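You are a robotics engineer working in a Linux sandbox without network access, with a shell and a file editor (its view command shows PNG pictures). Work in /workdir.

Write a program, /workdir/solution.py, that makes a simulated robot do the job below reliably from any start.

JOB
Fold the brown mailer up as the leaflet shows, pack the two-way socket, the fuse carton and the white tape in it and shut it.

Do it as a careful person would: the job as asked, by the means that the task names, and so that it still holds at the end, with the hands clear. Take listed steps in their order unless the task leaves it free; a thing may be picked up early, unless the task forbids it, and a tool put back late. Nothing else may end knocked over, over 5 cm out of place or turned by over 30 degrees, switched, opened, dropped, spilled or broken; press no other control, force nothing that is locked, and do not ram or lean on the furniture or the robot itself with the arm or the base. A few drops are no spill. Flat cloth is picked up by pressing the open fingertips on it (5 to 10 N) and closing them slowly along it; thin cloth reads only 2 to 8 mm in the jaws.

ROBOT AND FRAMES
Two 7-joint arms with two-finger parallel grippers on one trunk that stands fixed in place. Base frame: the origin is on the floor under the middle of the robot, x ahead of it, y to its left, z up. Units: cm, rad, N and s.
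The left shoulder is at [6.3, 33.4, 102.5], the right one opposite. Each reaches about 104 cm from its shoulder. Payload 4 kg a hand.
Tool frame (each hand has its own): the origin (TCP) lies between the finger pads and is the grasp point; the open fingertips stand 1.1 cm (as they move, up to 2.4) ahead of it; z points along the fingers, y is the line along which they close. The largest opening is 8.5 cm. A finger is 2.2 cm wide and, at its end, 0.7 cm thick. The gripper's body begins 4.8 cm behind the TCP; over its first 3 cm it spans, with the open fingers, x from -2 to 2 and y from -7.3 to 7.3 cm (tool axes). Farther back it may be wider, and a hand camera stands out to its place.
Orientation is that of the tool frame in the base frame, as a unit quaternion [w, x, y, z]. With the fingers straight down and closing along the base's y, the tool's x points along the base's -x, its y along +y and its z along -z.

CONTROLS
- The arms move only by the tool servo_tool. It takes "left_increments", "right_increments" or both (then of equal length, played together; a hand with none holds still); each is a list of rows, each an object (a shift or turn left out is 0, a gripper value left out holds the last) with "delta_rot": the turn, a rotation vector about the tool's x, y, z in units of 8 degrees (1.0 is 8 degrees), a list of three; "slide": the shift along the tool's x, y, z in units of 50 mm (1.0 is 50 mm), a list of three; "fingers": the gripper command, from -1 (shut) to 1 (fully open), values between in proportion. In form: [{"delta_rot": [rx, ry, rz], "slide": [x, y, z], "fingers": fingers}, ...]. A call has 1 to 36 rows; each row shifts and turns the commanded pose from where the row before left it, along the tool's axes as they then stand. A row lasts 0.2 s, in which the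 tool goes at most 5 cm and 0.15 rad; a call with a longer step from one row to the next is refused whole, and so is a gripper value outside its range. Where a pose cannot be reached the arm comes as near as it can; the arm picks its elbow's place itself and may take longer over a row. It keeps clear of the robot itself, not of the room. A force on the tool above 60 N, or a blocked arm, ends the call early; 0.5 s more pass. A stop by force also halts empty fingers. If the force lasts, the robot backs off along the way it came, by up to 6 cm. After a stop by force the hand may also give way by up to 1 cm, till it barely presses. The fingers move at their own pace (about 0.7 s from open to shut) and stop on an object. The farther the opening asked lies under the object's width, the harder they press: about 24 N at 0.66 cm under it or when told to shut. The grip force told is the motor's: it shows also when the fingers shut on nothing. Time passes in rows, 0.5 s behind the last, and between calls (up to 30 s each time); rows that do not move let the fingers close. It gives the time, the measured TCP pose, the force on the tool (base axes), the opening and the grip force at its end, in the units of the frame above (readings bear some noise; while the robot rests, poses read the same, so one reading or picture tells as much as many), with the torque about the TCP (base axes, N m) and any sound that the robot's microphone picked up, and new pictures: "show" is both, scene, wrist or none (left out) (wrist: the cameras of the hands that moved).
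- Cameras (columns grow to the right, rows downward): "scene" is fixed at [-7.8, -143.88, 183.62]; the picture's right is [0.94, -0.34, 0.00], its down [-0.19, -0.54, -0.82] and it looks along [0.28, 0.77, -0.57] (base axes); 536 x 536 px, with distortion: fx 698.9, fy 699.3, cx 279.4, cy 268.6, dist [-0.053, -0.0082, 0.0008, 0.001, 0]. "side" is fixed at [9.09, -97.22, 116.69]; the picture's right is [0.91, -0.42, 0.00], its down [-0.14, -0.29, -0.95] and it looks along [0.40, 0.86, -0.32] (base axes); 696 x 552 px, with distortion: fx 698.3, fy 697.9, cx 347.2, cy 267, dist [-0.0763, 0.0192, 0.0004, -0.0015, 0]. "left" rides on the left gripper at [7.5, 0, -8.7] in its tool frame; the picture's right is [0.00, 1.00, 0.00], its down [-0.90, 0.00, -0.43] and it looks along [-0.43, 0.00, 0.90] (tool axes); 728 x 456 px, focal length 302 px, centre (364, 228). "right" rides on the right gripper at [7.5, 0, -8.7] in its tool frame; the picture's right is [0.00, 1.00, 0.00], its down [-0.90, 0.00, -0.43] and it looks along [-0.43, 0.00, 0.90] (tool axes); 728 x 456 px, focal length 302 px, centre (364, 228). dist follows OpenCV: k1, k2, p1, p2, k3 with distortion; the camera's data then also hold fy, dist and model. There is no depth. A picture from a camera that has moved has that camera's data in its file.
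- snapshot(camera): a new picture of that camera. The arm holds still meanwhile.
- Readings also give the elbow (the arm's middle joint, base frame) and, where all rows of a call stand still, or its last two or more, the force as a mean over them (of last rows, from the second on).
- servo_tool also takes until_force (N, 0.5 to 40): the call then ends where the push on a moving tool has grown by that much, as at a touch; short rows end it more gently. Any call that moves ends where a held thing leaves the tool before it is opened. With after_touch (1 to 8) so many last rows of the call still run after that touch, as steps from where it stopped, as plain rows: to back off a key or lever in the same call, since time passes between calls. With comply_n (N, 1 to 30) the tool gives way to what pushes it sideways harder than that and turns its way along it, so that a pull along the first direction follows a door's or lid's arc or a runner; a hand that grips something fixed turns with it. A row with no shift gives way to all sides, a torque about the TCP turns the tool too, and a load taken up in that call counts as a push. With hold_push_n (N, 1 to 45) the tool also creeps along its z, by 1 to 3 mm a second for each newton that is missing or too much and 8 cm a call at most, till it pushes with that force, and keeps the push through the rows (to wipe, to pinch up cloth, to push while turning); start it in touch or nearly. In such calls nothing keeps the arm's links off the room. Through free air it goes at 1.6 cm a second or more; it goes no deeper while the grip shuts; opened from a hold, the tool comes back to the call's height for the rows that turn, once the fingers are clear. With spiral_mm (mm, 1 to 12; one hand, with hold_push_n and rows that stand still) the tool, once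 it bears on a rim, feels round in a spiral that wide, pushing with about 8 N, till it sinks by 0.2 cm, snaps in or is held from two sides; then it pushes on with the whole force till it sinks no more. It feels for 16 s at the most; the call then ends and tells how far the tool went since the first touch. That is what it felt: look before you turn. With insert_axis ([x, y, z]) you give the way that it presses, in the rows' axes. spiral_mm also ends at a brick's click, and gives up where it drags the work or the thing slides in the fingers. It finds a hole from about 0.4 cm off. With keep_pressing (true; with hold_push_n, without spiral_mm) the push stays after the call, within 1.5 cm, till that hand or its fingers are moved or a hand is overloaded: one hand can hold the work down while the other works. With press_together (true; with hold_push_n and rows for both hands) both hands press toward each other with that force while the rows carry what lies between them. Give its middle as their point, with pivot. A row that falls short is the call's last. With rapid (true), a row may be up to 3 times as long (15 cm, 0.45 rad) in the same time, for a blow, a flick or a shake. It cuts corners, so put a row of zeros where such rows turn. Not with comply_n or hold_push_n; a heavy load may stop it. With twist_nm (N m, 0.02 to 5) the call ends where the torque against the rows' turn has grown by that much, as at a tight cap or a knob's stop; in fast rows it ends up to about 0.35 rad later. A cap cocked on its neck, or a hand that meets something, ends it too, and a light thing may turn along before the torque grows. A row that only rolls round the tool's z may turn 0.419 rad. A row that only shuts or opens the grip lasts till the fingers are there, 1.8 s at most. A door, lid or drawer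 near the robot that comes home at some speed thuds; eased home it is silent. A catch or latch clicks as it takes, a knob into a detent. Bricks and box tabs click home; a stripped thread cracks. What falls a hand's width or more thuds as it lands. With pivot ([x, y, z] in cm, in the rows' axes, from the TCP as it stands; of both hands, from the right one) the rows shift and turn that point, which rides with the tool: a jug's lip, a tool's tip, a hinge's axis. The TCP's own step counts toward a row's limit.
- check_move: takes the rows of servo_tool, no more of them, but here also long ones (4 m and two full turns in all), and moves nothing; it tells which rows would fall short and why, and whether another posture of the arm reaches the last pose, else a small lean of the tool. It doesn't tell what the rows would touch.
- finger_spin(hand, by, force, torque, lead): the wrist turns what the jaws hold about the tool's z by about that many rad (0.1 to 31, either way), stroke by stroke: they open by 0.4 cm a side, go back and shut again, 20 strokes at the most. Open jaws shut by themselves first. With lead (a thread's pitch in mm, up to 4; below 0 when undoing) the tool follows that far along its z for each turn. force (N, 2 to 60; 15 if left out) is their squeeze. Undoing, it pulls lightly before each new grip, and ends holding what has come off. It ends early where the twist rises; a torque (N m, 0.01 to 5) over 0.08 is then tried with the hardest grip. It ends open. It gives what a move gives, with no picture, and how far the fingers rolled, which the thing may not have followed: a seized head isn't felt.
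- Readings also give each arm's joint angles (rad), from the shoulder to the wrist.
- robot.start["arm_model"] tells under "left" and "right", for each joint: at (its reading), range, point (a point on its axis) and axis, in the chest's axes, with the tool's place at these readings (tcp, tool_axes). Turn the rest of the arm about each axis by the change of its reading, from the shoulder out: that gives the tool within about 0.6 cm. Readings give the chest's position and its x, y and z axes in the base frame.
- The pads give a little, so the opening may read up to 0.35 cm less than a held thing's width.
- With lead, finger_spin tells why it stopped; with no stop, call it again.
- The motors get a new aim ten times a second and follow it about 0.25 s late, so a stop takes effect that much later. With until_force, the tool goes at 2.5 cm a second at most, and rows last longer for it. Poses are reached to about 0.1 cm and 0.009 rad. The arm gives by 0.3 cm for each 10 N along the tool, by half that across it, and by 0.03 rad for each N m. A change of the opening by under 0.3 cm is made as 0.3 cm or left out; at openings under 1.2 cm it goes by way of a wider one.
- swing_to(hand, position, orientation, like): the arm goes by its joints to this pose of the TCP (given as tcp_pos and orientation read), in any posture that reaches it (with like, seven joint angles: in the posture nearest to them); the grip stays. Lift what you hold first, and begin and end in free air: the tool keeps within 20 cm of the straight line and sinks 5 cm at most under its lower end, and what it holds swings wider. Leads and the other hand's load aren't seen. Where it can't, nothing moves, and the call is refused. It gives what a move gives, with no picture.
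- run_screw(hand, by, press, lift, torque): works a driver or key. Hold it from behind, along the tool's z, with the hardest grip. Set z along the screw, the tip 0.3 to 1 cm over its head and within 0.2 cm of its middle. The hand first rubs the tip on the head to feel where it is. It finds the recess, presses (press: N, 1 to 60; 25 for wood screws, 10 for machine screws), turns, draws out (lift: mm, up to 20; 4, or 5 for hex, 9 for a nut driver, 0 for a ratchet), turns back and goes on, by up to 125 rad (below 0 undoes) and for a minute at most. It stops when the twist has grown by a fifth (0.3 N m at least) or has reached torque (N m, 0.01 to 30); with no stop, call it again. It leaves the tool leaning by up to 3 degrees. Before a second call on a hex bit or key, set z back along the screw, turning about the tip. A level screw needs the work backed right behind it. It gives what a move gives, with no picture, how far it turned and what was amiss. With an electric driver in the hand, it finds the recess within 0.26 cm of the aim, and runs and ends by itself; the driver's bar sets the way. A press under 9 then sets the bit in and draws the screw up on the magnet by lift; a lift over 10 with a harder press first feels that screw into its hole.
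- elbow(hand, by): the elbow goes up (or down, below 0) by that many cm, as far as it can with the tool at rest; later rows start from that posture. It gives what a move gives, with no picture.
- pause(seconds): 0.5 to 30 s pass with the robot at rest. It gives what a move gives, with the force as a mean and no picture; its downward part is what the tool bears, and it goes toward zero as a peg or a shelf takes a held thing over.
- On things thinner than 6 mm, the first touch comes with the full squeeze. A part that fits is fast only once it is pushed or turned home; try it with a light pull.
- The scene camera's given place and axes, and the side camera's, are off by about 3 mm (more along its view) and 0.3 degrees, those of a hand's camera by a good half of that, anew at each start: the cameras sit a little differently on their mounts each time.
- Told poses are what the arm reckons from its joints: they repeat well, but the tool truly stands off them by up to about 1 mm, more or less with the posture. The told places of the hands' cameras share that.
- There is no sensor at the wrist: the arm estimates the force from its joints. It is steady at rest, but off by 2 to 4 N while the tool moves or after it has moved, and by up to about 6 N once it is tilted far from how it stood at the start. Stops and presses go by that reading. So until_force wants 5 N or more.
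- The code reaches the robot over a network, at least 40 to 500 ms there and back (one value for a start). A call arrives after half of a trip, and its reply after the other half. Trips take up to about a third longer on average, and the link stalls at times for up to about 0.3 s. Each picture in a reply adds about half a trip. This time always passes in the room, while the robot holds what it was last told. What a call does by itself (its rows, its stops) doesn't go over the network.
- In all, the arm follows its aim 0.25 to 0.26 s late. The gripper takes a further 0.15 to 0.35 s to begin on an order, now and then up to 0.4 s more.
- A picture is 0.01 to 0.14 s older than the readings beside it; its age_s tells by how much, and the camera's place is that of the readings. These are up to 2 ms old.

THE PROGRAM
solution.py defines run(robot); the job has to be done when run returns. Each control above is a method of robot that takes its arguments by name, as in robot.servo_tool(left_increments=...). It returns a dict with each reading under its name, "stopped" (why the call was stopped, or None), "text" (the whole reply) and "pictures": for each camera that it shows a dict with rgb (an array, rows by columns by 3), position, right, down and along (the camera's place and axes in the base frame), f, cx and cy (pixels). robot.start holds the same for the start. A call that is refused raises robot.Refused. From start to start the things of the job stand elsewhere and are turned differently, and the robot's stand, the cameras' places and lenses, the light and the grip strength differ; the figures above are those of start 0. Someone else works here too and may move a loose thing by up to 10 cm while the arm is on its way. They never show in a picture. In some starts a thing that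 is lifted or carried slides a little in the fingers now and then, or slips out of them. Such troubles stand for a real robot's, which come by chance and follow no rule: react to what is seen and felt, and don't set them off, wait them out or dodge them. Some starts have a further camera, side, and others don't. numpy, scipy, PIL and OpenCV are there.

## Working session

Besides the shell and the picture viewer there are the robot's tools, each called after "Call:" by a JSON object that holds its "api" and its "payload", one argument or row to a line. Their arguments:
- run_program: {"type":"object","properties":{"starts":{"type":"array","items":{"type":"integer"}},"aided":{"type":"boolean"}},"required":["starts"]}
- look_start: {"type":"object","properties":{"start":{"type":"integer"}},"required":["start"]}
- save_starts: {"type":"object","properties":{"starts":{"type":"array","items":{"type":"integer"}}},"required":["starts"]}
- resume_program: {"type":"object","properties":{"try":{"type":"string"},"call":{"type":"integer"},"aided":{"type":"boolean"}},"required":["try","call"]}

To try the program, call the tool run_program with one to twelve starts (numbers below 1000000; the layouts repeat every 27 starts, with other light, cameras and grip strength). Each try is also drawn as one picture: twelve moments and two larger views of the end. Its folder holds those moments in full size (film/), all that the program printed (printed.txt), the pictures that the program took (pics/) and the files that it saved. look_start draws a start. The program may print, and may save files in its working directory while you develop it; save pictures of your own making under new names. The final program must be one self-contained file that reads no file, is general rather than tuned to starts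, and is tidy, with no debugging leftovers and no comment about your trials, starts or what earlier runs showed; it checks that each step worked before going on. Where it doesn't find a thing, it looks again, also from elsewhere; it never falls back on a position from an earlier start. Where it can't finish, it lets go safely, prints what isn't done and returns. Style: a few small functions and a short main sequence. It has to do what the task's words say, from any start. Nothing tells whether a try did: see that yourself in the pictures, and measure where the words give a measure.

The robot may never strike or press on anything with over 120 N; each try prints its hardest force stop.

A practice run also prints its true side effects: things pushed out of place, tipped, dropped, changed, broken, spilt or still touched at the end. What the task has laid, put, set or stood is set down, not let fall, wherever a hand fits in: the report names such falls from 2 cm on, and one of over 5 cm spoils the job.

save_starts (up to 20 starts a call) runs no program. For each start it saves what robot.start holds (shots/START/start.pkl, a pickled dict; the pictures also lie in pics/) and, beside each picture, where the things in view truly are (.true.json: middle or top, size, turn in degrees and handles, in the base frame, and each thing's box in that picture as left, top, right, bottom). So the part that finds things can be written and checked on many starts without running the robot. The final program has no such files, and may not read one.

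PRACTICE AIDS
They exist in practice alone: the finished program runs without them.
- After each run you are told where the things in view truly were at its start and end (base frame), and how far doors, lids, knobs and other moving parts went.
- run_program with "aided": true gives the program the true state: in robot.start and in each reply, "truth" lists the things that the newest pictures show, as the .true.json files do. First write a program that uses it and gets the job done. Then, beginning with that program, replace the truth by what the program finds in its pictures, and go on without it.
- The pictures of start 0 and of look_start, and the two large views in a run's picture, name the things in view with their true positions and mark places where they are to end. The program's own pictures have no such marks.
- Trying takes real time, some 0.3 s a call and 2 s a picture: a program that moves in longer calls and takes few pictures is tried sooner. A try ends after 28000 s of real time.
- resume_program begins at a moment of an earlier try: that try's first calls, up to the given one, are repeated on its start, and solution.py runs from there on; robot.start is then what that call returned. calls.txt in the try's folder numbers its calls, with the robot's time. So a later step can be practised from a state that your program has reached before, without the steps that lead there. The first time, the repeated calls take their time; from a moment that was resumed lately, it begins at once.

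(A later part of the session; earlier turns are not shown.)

```bash
cd /workdir; sed -n 960,1390p solution.py
```

```text
    job.go(1, shifted(pad(80), dz=4), pose(20, -2, 12, heading=45, opening=8.5))
    job.let_go(-1)


def raise_back(job):
    """Gets a finger under the lid, by way of its wing, and swings lid and back wall up."""
    def under(u, z, lean=58):
        return jaw(u, 18.6, z, (lean, 0), 90, 8.5)

    def carrying(a, u=8.6):
        rise, way = (np.interp(a, (12, 50, 90, 130), y) for y in ((14, 20, 30, 32), (90, 65, 85, 105)))
        lean, heading = aimed((cos(rise), sin(rise) * cos(way), sin(rise) * sin(way)), (0, sin(a), -cos(a)), 90 + a)
        return jaw(u, WALL_V + 12.6 * cos(a), 12.6 * sin(a), lean, heading, 8.5)
    job.hold(1, pose(6, 18.7, 0, (4, 0), 270), depth=1.4)
    prise_up(job, -1, (WING_U, 18.7), 0, 5.5, 0.65, 34)
    job.let_go(1, 10)
    job.hold(1, pose(2, 0.5, 0, (0, -16), 270, 8.5), depth=1.1)
    job.go(-1, under(16, 4), under(15.2, 1))
    job.go(-1, under(15.2, 0.65), under(13.2, 0.65), under(12, 1.5, 63), carrying(11.5, 10.5), carrying(12), step=0.5)
    job.go(-1, *map(carrying, arc(12, 99)), step=1.2)
    job.wait(8)
    job.go(-1, *map(carrying, arc(99, 46)), step=1.5)
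    job.go(-1, carrying(46, 18))
    job.let_go(1, 10)


def fold_back(job):
    """Bends the back wall far over, so that it springs back to upright."""
    def behind(a, u=7):
        r = np.interp(a, (60, 100), (9.5, 5.7))
        back = [np.interp(a, (50, 90, 140), y) for y in ((0.84, 0.8, 0.45), (0.44, 0.2, 0), (0.32, 0.56, 0.9))]
        normal = vec(0, sin(a), -cos(a))
        lean, heading = aimed(back, np.cross(vec(0, sin(min(a, 100)), -cos(min(a, 100))), back), 90)
        axes = axes_of(pose(0, 0, 0, lean, heading))
        gap = 0.15 + 1.1 * abs(axes[:, 0] @ normal) + 0.62 * abs(axes[:, 1] @ normal)
        return pose(*(vec(u, WALL_V + r * cos(a), 0.15 + r * sin(a)) + gap * normal), lean, heading)
    job.park(-1, 90, 8.5)
    job.park(1, 240)
    if job.angle("back") < 48:
        raise_back(job)
    job.hold(1, pose(18.5, 0, 0, (12, 0), 0, 8.5), depth=1.3, via=[pose(18, -4, 12, (12, 0), 180, 8.5)])
    job.go(-1, behind(45, 20), behind(45, 16))
    job.go(-1, behind(45), *map(behind, arc(52, 130)), step=0.8)
    job.go(-1, *map(behind, arc(130, 160)), step=0.2)
    job.wait(10)
    job.go(-1, *map(behind, arc(160, 78)), step=1)
    job.go(-1, behind(78, 22))
    job.let_go(1, 10)


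def on_lid(lid, u, along, inward):
    """A point given along the lid and inward from it."""
    return vec(u, WALL_V - along * sin(lid) - inward * cos(lid), HINGE_Z + along * cos(lid) - inward * sin(lid))


def lid_pose(lid, tip, back, closing, heading_near, opening):
    hinge = on_lid(lid, 0, 0, 0)
    lean, heading = aimed(on_lid(lid, *back) - hinge, on_lid(lid, *closing) - hinge, heading_near)
    return pose(*on_lid(lid, *tip), lean, heading, opening)


def nudge_front(job):
    """Pushes the front wall back in, which folding its ears has spread."""
    def against(gap):
        return pose(7.8, -WALL_V - 1.2 - gap, 4.6, (63, 0), 90)
    job.go(-1, shifted(against(2), dx=10), against(2))
    job.go(-1, against(-0.3), against(2), step=0.4)
    job.go(-1, shifted(against(2), dx=14))


def lean_lid(job):
    """Straightens the wing that was lifted and leans the lid back, out of the way of the side walls."""
    def wing(k, opening=0, out=0):
        a = -22 * k
        way = vec(cos(a), 0, sin(a))
        back = way * sin(50) + vec(0, cos(50), 0)
        return lid_pose(-36 * k, vec(WING_U, 7, 0) + 3 * way + out * back, back, (sin(a), 0, -cos(a)), 180 - a, opening)
    job.go(-1, shifted(wing(0, 5, 7), dx=6), wing(0, 5, 7))
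    job.go(-1, wing(0, 5), wing(0), wing(0), step=2)
    job.go(-1, *map(wing, np.linspace(0, 1, 6)), step=0.4)
    job.wait(6)
    job.go(-1, *map(wing, np.linspace(1, 0.5, 4)), shifted(wing(0.5), dy=-0.6), step=0.5)
    job.go(-1, wing(0.4, 3), wing(0.4, 3, 7), shifted(wing(0.4, 3, 7), dx=6), step=2)


def hold_base(job, side):
    """One hand presses on the base between the walls, the other stands ready beside the box."""
    job.park(side, 240, 4)
    job.park(-side, 90)
    job.hold(side, pose(2, -0.7, 0, (0, 0), 270, 4), depth=1.0, via=[pose(2, -2, 12, (0, 0), 270, 4)])


def fold_ears(job, side):
    """Sweeps both ears of one side round with the side of the shut fingers."""
    def beside(end, a):
        r, gap = np.interp(a, (0, 30), (4.35, 3.8)), 0.15 + 1.1 * abs(cos(a)) + 0.31 * abs(sin(a))
        way = np.interp(a, (40, 110), (0, -18)) if end > 0 else 0
        return pose(EAR_U + r * cos(a) + gap * sin(a), end * (WALL_V - r * sin(a) + gap * cos(a)), 2.8,
                    (63 * cos(way), 63 * sin(way)), 90 + way)
    hold_base(job, -side)
    for end, name in ((1, "back ear"), (-1, "front ear")):
        if job.angle((name, side)) > 90 - SLACK:
            continue
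        start = shifted(beside(end, 0), -1, 4.2 * end, 0.8)
        job.go(side, shifted(start, dx=9, dz=5), shifted(start, dx=2, dz=2))
        job.go(side, start, *[beside(end, a) for a in arc(0, 155)], step=0.8)
        job.wait(10)
        job.go(side, *[beside(end, a) for a in arc(155, 75)], step=1)
        job.go(side, shifted(beside(end, 75), dx=8, dz=3))
    job.let_go(-side, 12)


def square_up(job):
    """Makes way for the side walls."""
    hold_base(job, 1)
    nudge_front(job)
    lean_lid(job)
    job.let_go(1, 12)


def on_side(opening, z=3.1):
    """The pose that pinches a side wall from above."""
    return pose(9.5 - max(opening - 1, 0) / 2, -0.2, z, (0, -28), 270, opening)


ABOVE_SIDE = pose(9.5, -2, 10, (0, -10), 270, 3)


def roll_side(job, side):
    """Raises the outer wall, rolls the inner wall over it and pinches the two."""
    def finger(u, z, lean, heading=180, opening=0):
        return jaw(u, -0.8, z, (lean, 0), min(heading, 270 - 0.4 * lean), opening)

    def raising(a):
        return finger(SIDE_U + 10.9 * cos(a), 10.9 * sin(a), np.interp(a, (8, 80), (50, 30)),
                      np.interp(a, (20, 75), (180, 270)), np.interp(a, (70, 100), (0, 5.4)))

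    def rolling(a):
        lean = np.interp(a, (65, 110, 150), (26, 16, 0))
        gap = 0.15 + 0.65 * max(cos(a + lean), 0)
        u, z = 9.7 - 4.5 * sin(a) + gap * cos(a), 7.1 + 4.5 * cos(a) + gap * sin(a)
        return finger(u, z, lean, 270, (np.interp(a, (65, 90), (11.2, 10.0)) - u) / cos(lean))
    job.park(side, 180)
    job.go(side, finger(25.5, 4, 25), finger(24.6, 0.55, 25))
    job.go(side, finger(23.3, 0.55, 25), finger(22.4, 1.2, 40), *map(raising, arc(8, 100)), step=1)
    job.go(side, *map(rolling, arc(65, 150)), step=0.5)
    job.go(side, on_side(2.4), on_side(0.7), on_side(0.7), step=0.5)
    if not 0.88 < job.arms.reading(side, "width") < 2.3:
        raise Failed("the side wall did not roll over")


def press_top(job, side):
    job.hold(side, pose(9.25, -0.5, HEIGHT, (0, 0), 270), depth=1.3)
    job.wait(5)
    job.let_go(side, 5)


def fold_side(job, side):
    """One hand rolls a side wall up, the other presses its tabs home."""
    def pressing(u, z):
        return pose(-u, 2.8, z, (57, -13), 257)
    job.park(side, 90, 8.5)
    job.park(-side, 240)
    job.hold(-side, pose(3.1, -0.8, 0, (0, 0), 270), depth=1.2, via=[pose(3.1, -2, 12, (0, 0), 270)])
    if job.angle(("outer", side)) < 35:
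        prise_up(job, side, (16.5, -0.3), 0, 6.45, 1.15, 56)
    roll_side(job, side)
    job.let_go(-side, 10)
    job.go(-side, pressing(2, 11))
    job.arms.clicks = 0
    for u in (9.7, 9.3, 10.0):
        job.go(-side, pressing(u, 8.2))
        job.both({side: [on_side(0.7, 2.5)], -side: [pressing(u, 5.7)]}, step=0.12)
        job.wait(2)
        job.go(-side, pressing(u, 8.2))
        if job.arms.clicks:
            break
    job.go(-side, pressing(2, 11), pose(3, -2, 12, (20, 0), 255))
    job.park(-side, None)
    job.go(side, on_side(0.7), shifted(on_side(1), opening=3), shifted(on_side(1), opening=3), ABOVE_SIDE)
    if not job.arms.clicks:
        raise Failed("the tabs did not click")
    press_top(job, side)


BOX_X = 53


def place_box(job):
    """Slides the box, by its left wall, to where both hands get round it."""
    job.park(-1, 240, 3)
    job.go(-1, shifted(ABOVE_SIDE, dz=2), ABOVE_SIDE, shifted(on_side(1), opening=3))
    job.go(-1, on_side(0.7), on_side(0.7), step=0.2)
    job.box = Frame(BOX_X, np.clip(job.box.origin[1], -1, 1), TABLE, -90)
    job.go(-1, on_side(0.7), step=0.6)
    job.go(-1, shifted(on_side(1), opening=3), shifted(on_side(1), opening=3), ABOVE_SIDE)
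    press_top(job, -1)


# ---------------------------------------------------------------- packing

SLOTS = {SOCKET: 1, CARTON: -1, TAPE: 0}
STAGE, FRONT_V, OVER_WALL = (22, -6), -11.5, 8.3


def held_squarely(job, side, name):
    return abs(job.arms.reading(side, "width") - SIZES[name][1]) < 0.6 and np.hypot(*job.arms.told[side][3:5]) < 3


def offset_in_hand(job, side, name):
    """How far the held item stands off the fingers' middle toward the camera, from how much table it hides."""
    hand, view, along = job.arms.told[side], job.view(side), np.arange(0.5, 7, 0.1)
    columns, rows = np.int32(view.pixels(hand[:3] + (0, 0, 0.35) + np.outer(along, axes_of(hand)[:, 0]))).T
    offset = along[0] + 0.1 * np.sum(view.table[rows, columns] < 0.5) - SIZES[name][0] / 2
    return np.clip(offset, -1.5, 1.5) if abs(offset) > 0.7 else 0


def stage(job, side):
    """The free place beside the box where a hand turns what it holds."""
    return job.box.points((side * STAGE[0], STAGE[1], 0))


def lift_out(job, side):
    """Takes the held item out of the box over its front wall. False if it is lost."""
    u, v, low, *grip = job.box.unplace(side, job.arms.told[side])
    way = [(u, v, OVER_WALL + 1), (u, FRONT_V, OVER_WALL + 1), (u, FRONT_V, low), (STAGE[0], FRONT_V, low)]
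    return job.go(side, *[vec(*point, *grip) for point in way], step=2, carrying=True)


def put_in(job, side, name):
    """Sets the held item down in the box. If it is not held squarely, it is set down beside the box instead."""
    inside, square = in_box(job, job.items[name]), held_squarely(job, side, name)
    u, offset, way = 2.8 * side * SLOTS[name], 0, []
    if not (inside and square):
        if inside and not lift_out(job, side) or not carry(job, side, name, stage(job, side)):
            return False
        if not square:
            set_down(job, side, shifted(job.arms.told[side], dz=-CARRY), 1.6)
            return False
        offset, low, high = offset_in_hand(job, side, name), CARRY + GRIP_Z[name], OVER_WALL + GRIP_Z[name]
        way = [pose(*STAGE, low, heading=240), pose(15, FRONT_V + offset, low, heading=255),
               *[pose(u, v + offset, z, heading=270) for v, z in ((FRONT_V, low), (FRONT_V, high), (0.3, high))]]
    goal = pose(u, 0.3 + offset, CARD + GRIP_Z[name], heading=270)
    if not job.go(side, *way, shifted(goal, dz=2.3), step=3.2, carrying=True):
        return False
    return set_down(job, side, job.box.place(side, goal), 0.8 if SLOTS[name] else 0.6)


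def push_aside(job, side, name):
    """Makes room for the next item, stopping short of where the lid's wing comes."""
    def fingers(u, z):
        return pose(side * SLOTS[name] * u, 0.3, z, heading=270)
    job.go(side, fingers(0, 5), fingers(-1, 5), fingers(-1, 1))
    job.go(side, fingers(6.2 - SIZES[name][1], 1), fingers(1.5, 1), step=0.6)


def look_for(job, side, name):
    """The item's frame, seen from over the box or else from high over the table."""
    now = job.box.unplace(side, job.arms.told[side])
    job.go(side, vec(*now[:2], 14, *now[3:]))
    if np.hypot(*now[:2]) > 14 or now[5] < 200:
        job.park(side, None)
    item = None
    with trying(job):
        for u in (0, -5, 6):
            if not item:
                job.go(side, pose(u, 1.5, 14, heading=270, opening=6))
                item = find_item([job.view(side)], name, around(job.box.origin, 22), CARD)
    job.park(side, None)
    for spread in SPREADS:
        item = item or find_item(survey(job, spread), name, allowed=job.inside > 0)
    if not item:
        raise Failed(f"the {name} is not in sight")
    return item


def lies_well(job, name, item):
    """Whether an item lies in the box, clear of where the lid's flaps come."""
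    length, width = vec(*SIZES[name][:2]) / 2
    corners = rectangle(-length, length, -width, width)
    u, v, _ = job.box.local(Frame(*item.origin, job.box.yaw if name == TAPE else item.yaw).points(corners)).T
    return np.abs(u).max() < 8.3 and -5 < v.min() and v.max() < 6.5


def pack(job, name):
    job.room = np.minimum(job.room, WORKPLACE.distance(WORKPLACE.cover(outlines(job.box, job.angles))))
    for _ in range(7):
        item, laid = job.items[name], False
        side = min(HANDS, key=lambda side: job.arms.from_shoulder(side, item.origin)[0])
        if in_box(job, item):
            side = min(HANDS, key=lambda side: abs(hover_in_box(job, side, name, item)[5]))
        with trying(job):
            job.park(side, None, 6)
            laid = pick(job, side, name, [stage(job, side)]) and put_in(job, side, name)
            if laid and SLOTS[name]:
                push_aside(job, side, name)
        job.items[name] = look_for(job, side, name)
        stands_as(job, {})
        if (laid or not SLOTS[name]) and lies_well(job, name, job.items[name]):
            return
    raise Failed(f"the {name} could not be packed")


# ---------------------------------------------------------------- the lid

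def on_front(opening, out=0):
    return pose(-4 + out * sin(45), -WALL_V, 4.3 + out * cos(45), (45, 0), 180, opening)


def way_to_front(opening):
    return [pose(22, -9, 13, (20, 0), 180, opening), shifted(on_front(opening, 6), 4, -4, 2),
            on_front(opening, 6), on_front(opening)]


def pinch_front(job, side):
    """Holds the box by the far half of its front wall, which also squares it up."""
    job.park(side, 180, 3.5)
    job.go(side, *way_to_front(3.5))
    job.go(side, on_front(0), on_front(0), step=0.3)


def leave_front(job, side):
    job.go(side, on_front(2.5), *way_to_front(2.5)[::-1], step=2)


def fold_tuck(job):
    """Pinches the tuck flap from the side and turns it."""
    def grip(a, lid, opening=0, out=0):
        tip = (6.0 + out, LID + 3.5 * cos(a), 3.5 * sin(a))
        return lid_pose(lid, tip, (1, 0.15 * cos(a), 0.15 * sin(a)), (0, -sin(a), cos(a)), a + lid, opening)
    start = job.angle("tuck"), job.angle("lid")
    job.park(1, 0, 5.5)
    pinch_front(job, -1)
    job.go(1, shifted(grip(*start, 5.5, 12), dy=-8), grip(*start, 5.5, 9))
    job.go(1, grip(*start, 5.5), grip(*start), grip(*start), step=2)
    job.go(1, *[grip(a, a / 5 - 12) for a in arc(start[0], 108)], step=0.5)
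    job.wait(4)
    job.go(1, *[grip(a, a / 5 - 12) for a in arc(108, 63)], step=0.6)
    job.go(1, grip(63, 0, 2.5), grip(63, 0, 2.5), grip(63, 0, 2.5, 10), step=2)
    leave_front(job, -1)


def fold_wing(job, side):
    """One finger sweeps the wing round, the other backs the lid."""
    def sweep(a, r=4.2):
        gap = 0.15 + max(0.65 * cos(a), 1.3 * cos(a) - 0.65 * sin(a), 0)
        front = WALL_V - r * sin(a) + gap * cos(a)
        rear = max(front, WALL_V + np.interp(a, (85, 115), (1.3, 0.15)))
        return pose(WING_U + r * cos(a) + gap * sin(a), (front + rear) / 2, HINGE_Z + 4.6, (78, 0), 180, rear - front)
    start = shifted(sweep(0), dy=1.8)
    job.park(side, 180)
    pinch_front(job, -side)
    job.go(side, shifted(start, dx=10, dy=-4), shifted(start, dx=5))
    job.go(side, start, *map(sweep, arc(0, 157)), step=0.5)
    job.wait(10)
    job.go(side, *map(sweep, arc(157, 75)), step=0.6)
    job.go(side, shifted(sweep(75), dx=10))
    leave_front(job, -side)


def shut_lid(job):
    """One finger swings the lid down, the other steers the tuck in behind the front wall."""
    def swinging(lid, gap=0):
        lean = max(1.1 * (lid - 30), 0)
        return pose(*on_lid(lid, 1, LID - 3, -0.15 - gap) - 4.25 * vec(0, cos(lean), -sin(lean)), (0, lean), 0, 8.5)

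    def pressing(lid):
        return shifted(pose(*on_lid(lid, 1, LID - 3.6, -0.15), heading=0, opening=7.5), dy=-3.75)

    def astride(lid, tuck, r=3.9):
        rear = on_lid(lid, 1, LID - r, -0.15)
        front = on_lid(lid, 1, LID + r * cos(tuck) + 0.15 * sin(tuck), r * sin(tuck) - 0.15 * cos(tuck))
        return pose(*(rear + front) / 2, (0, 90 - lid - tuck / 2), 0, np.linalg.norm(rear - front))
    job.park(1, 15)
    job.hold(1, pose(10.4, -0.5, 5.9, (22, 0), 15), depth=1.3)
    job.park(-1, 0, 8.5)
    job.go(-1, shifted(swinging(0, 1.5), dx=18, dz=8), shifted(swinging(0, 1.5), dz=8))
    job.go(-1, swinging(0, 1.5), swinging(0, 0.5), step=2)
    job.go(-1, *map(swinging, arc(8, 50)), step=0.5)
    job.go(-1, astride(50, 63), step=0.6)
    job.go(-1, *[astride(50, t) for t in arc(63, 121)], step=0.3)
    job.go(-1, *[astride(a, 121) for a in arc(50, 66)], step=0.3)
    job.go(-1, pressing(66), step=0.4)
    job.go(-1, *map(pressing, arc(66, 91)), step=0.3, until_force=20)
    job.wait(10)
    job.arms.go(-1, shifted(job.arms.told[-1], dz=6), step=0.3)
    job.park(-1, 60)
    job.let_go(1)
    job.park(1, 60)


# ---------------------------------------------------------------- the job

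def ears(name, angle):
    return {(name, side): angle for side in HANDS}


def side_wall(side):
    return {(name, side): 90 for name in ("outer", "top", "inner")}


STEPS = [
    ("lay the blank out", lay_out),
    ("fold the front wall", fold, fold_front, {"front": 89, **ears("front ear", -20)}),
    ("fold the back wall", fold, fold_back, {"back": 89, ("wing", -1): 14, **ears("back ear", -22)}),
    ("fold the right ears", fold, fold_ears, {"front": 82, ("front ear", 1): 88, ("back ear", 1): 88}, 1),
    ("fold the left ears", fold, fold_ears, {"front": 80, ("front ear", -1): 88, ("back ear", -1): 88}, -1),
    ("square the walls up", fold, square_up, {"front": 89, ("wing", -1): -4, "lid": -12}),
    ("fold the right wall", fold, fold_side, side_wall(1), 1),
    ("fold the left wall", fold, fold_side, side_wall(-1), -1),
    ("place the box", fold, place_box, {}),
    *[(f"pack the {name}", pack, name) for name in SIZES],
    ("fold the tuck flap", fold, fold_tuck, {"tuck": 63, "lid": 0}),
    ("fold the right wing", fold, fold_wing, {("wing", 1): 92}, 1),
    ("fold the left wing", fold, fold_wing, {("wing", -1): 92}, -1),
    ("shut the lid", fold, shut_lid, {"lid": 90, "tuck": 90}),
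    ("draw the hands back", stand_by)]


def run(robot):
    job = Job(robot)
    for done, (_, step, *arguments) in enumerate(STEPS):
        try:
            step(job, *arguments)
        except Exception as trouble:
            clear_hands(job)
            print(f"Stopped: {trouble}. Not done: {', '.join(name for name, *_ in STEPS[done:])}.")
            return
    print("The mailer is folded, packed and shut.")
```

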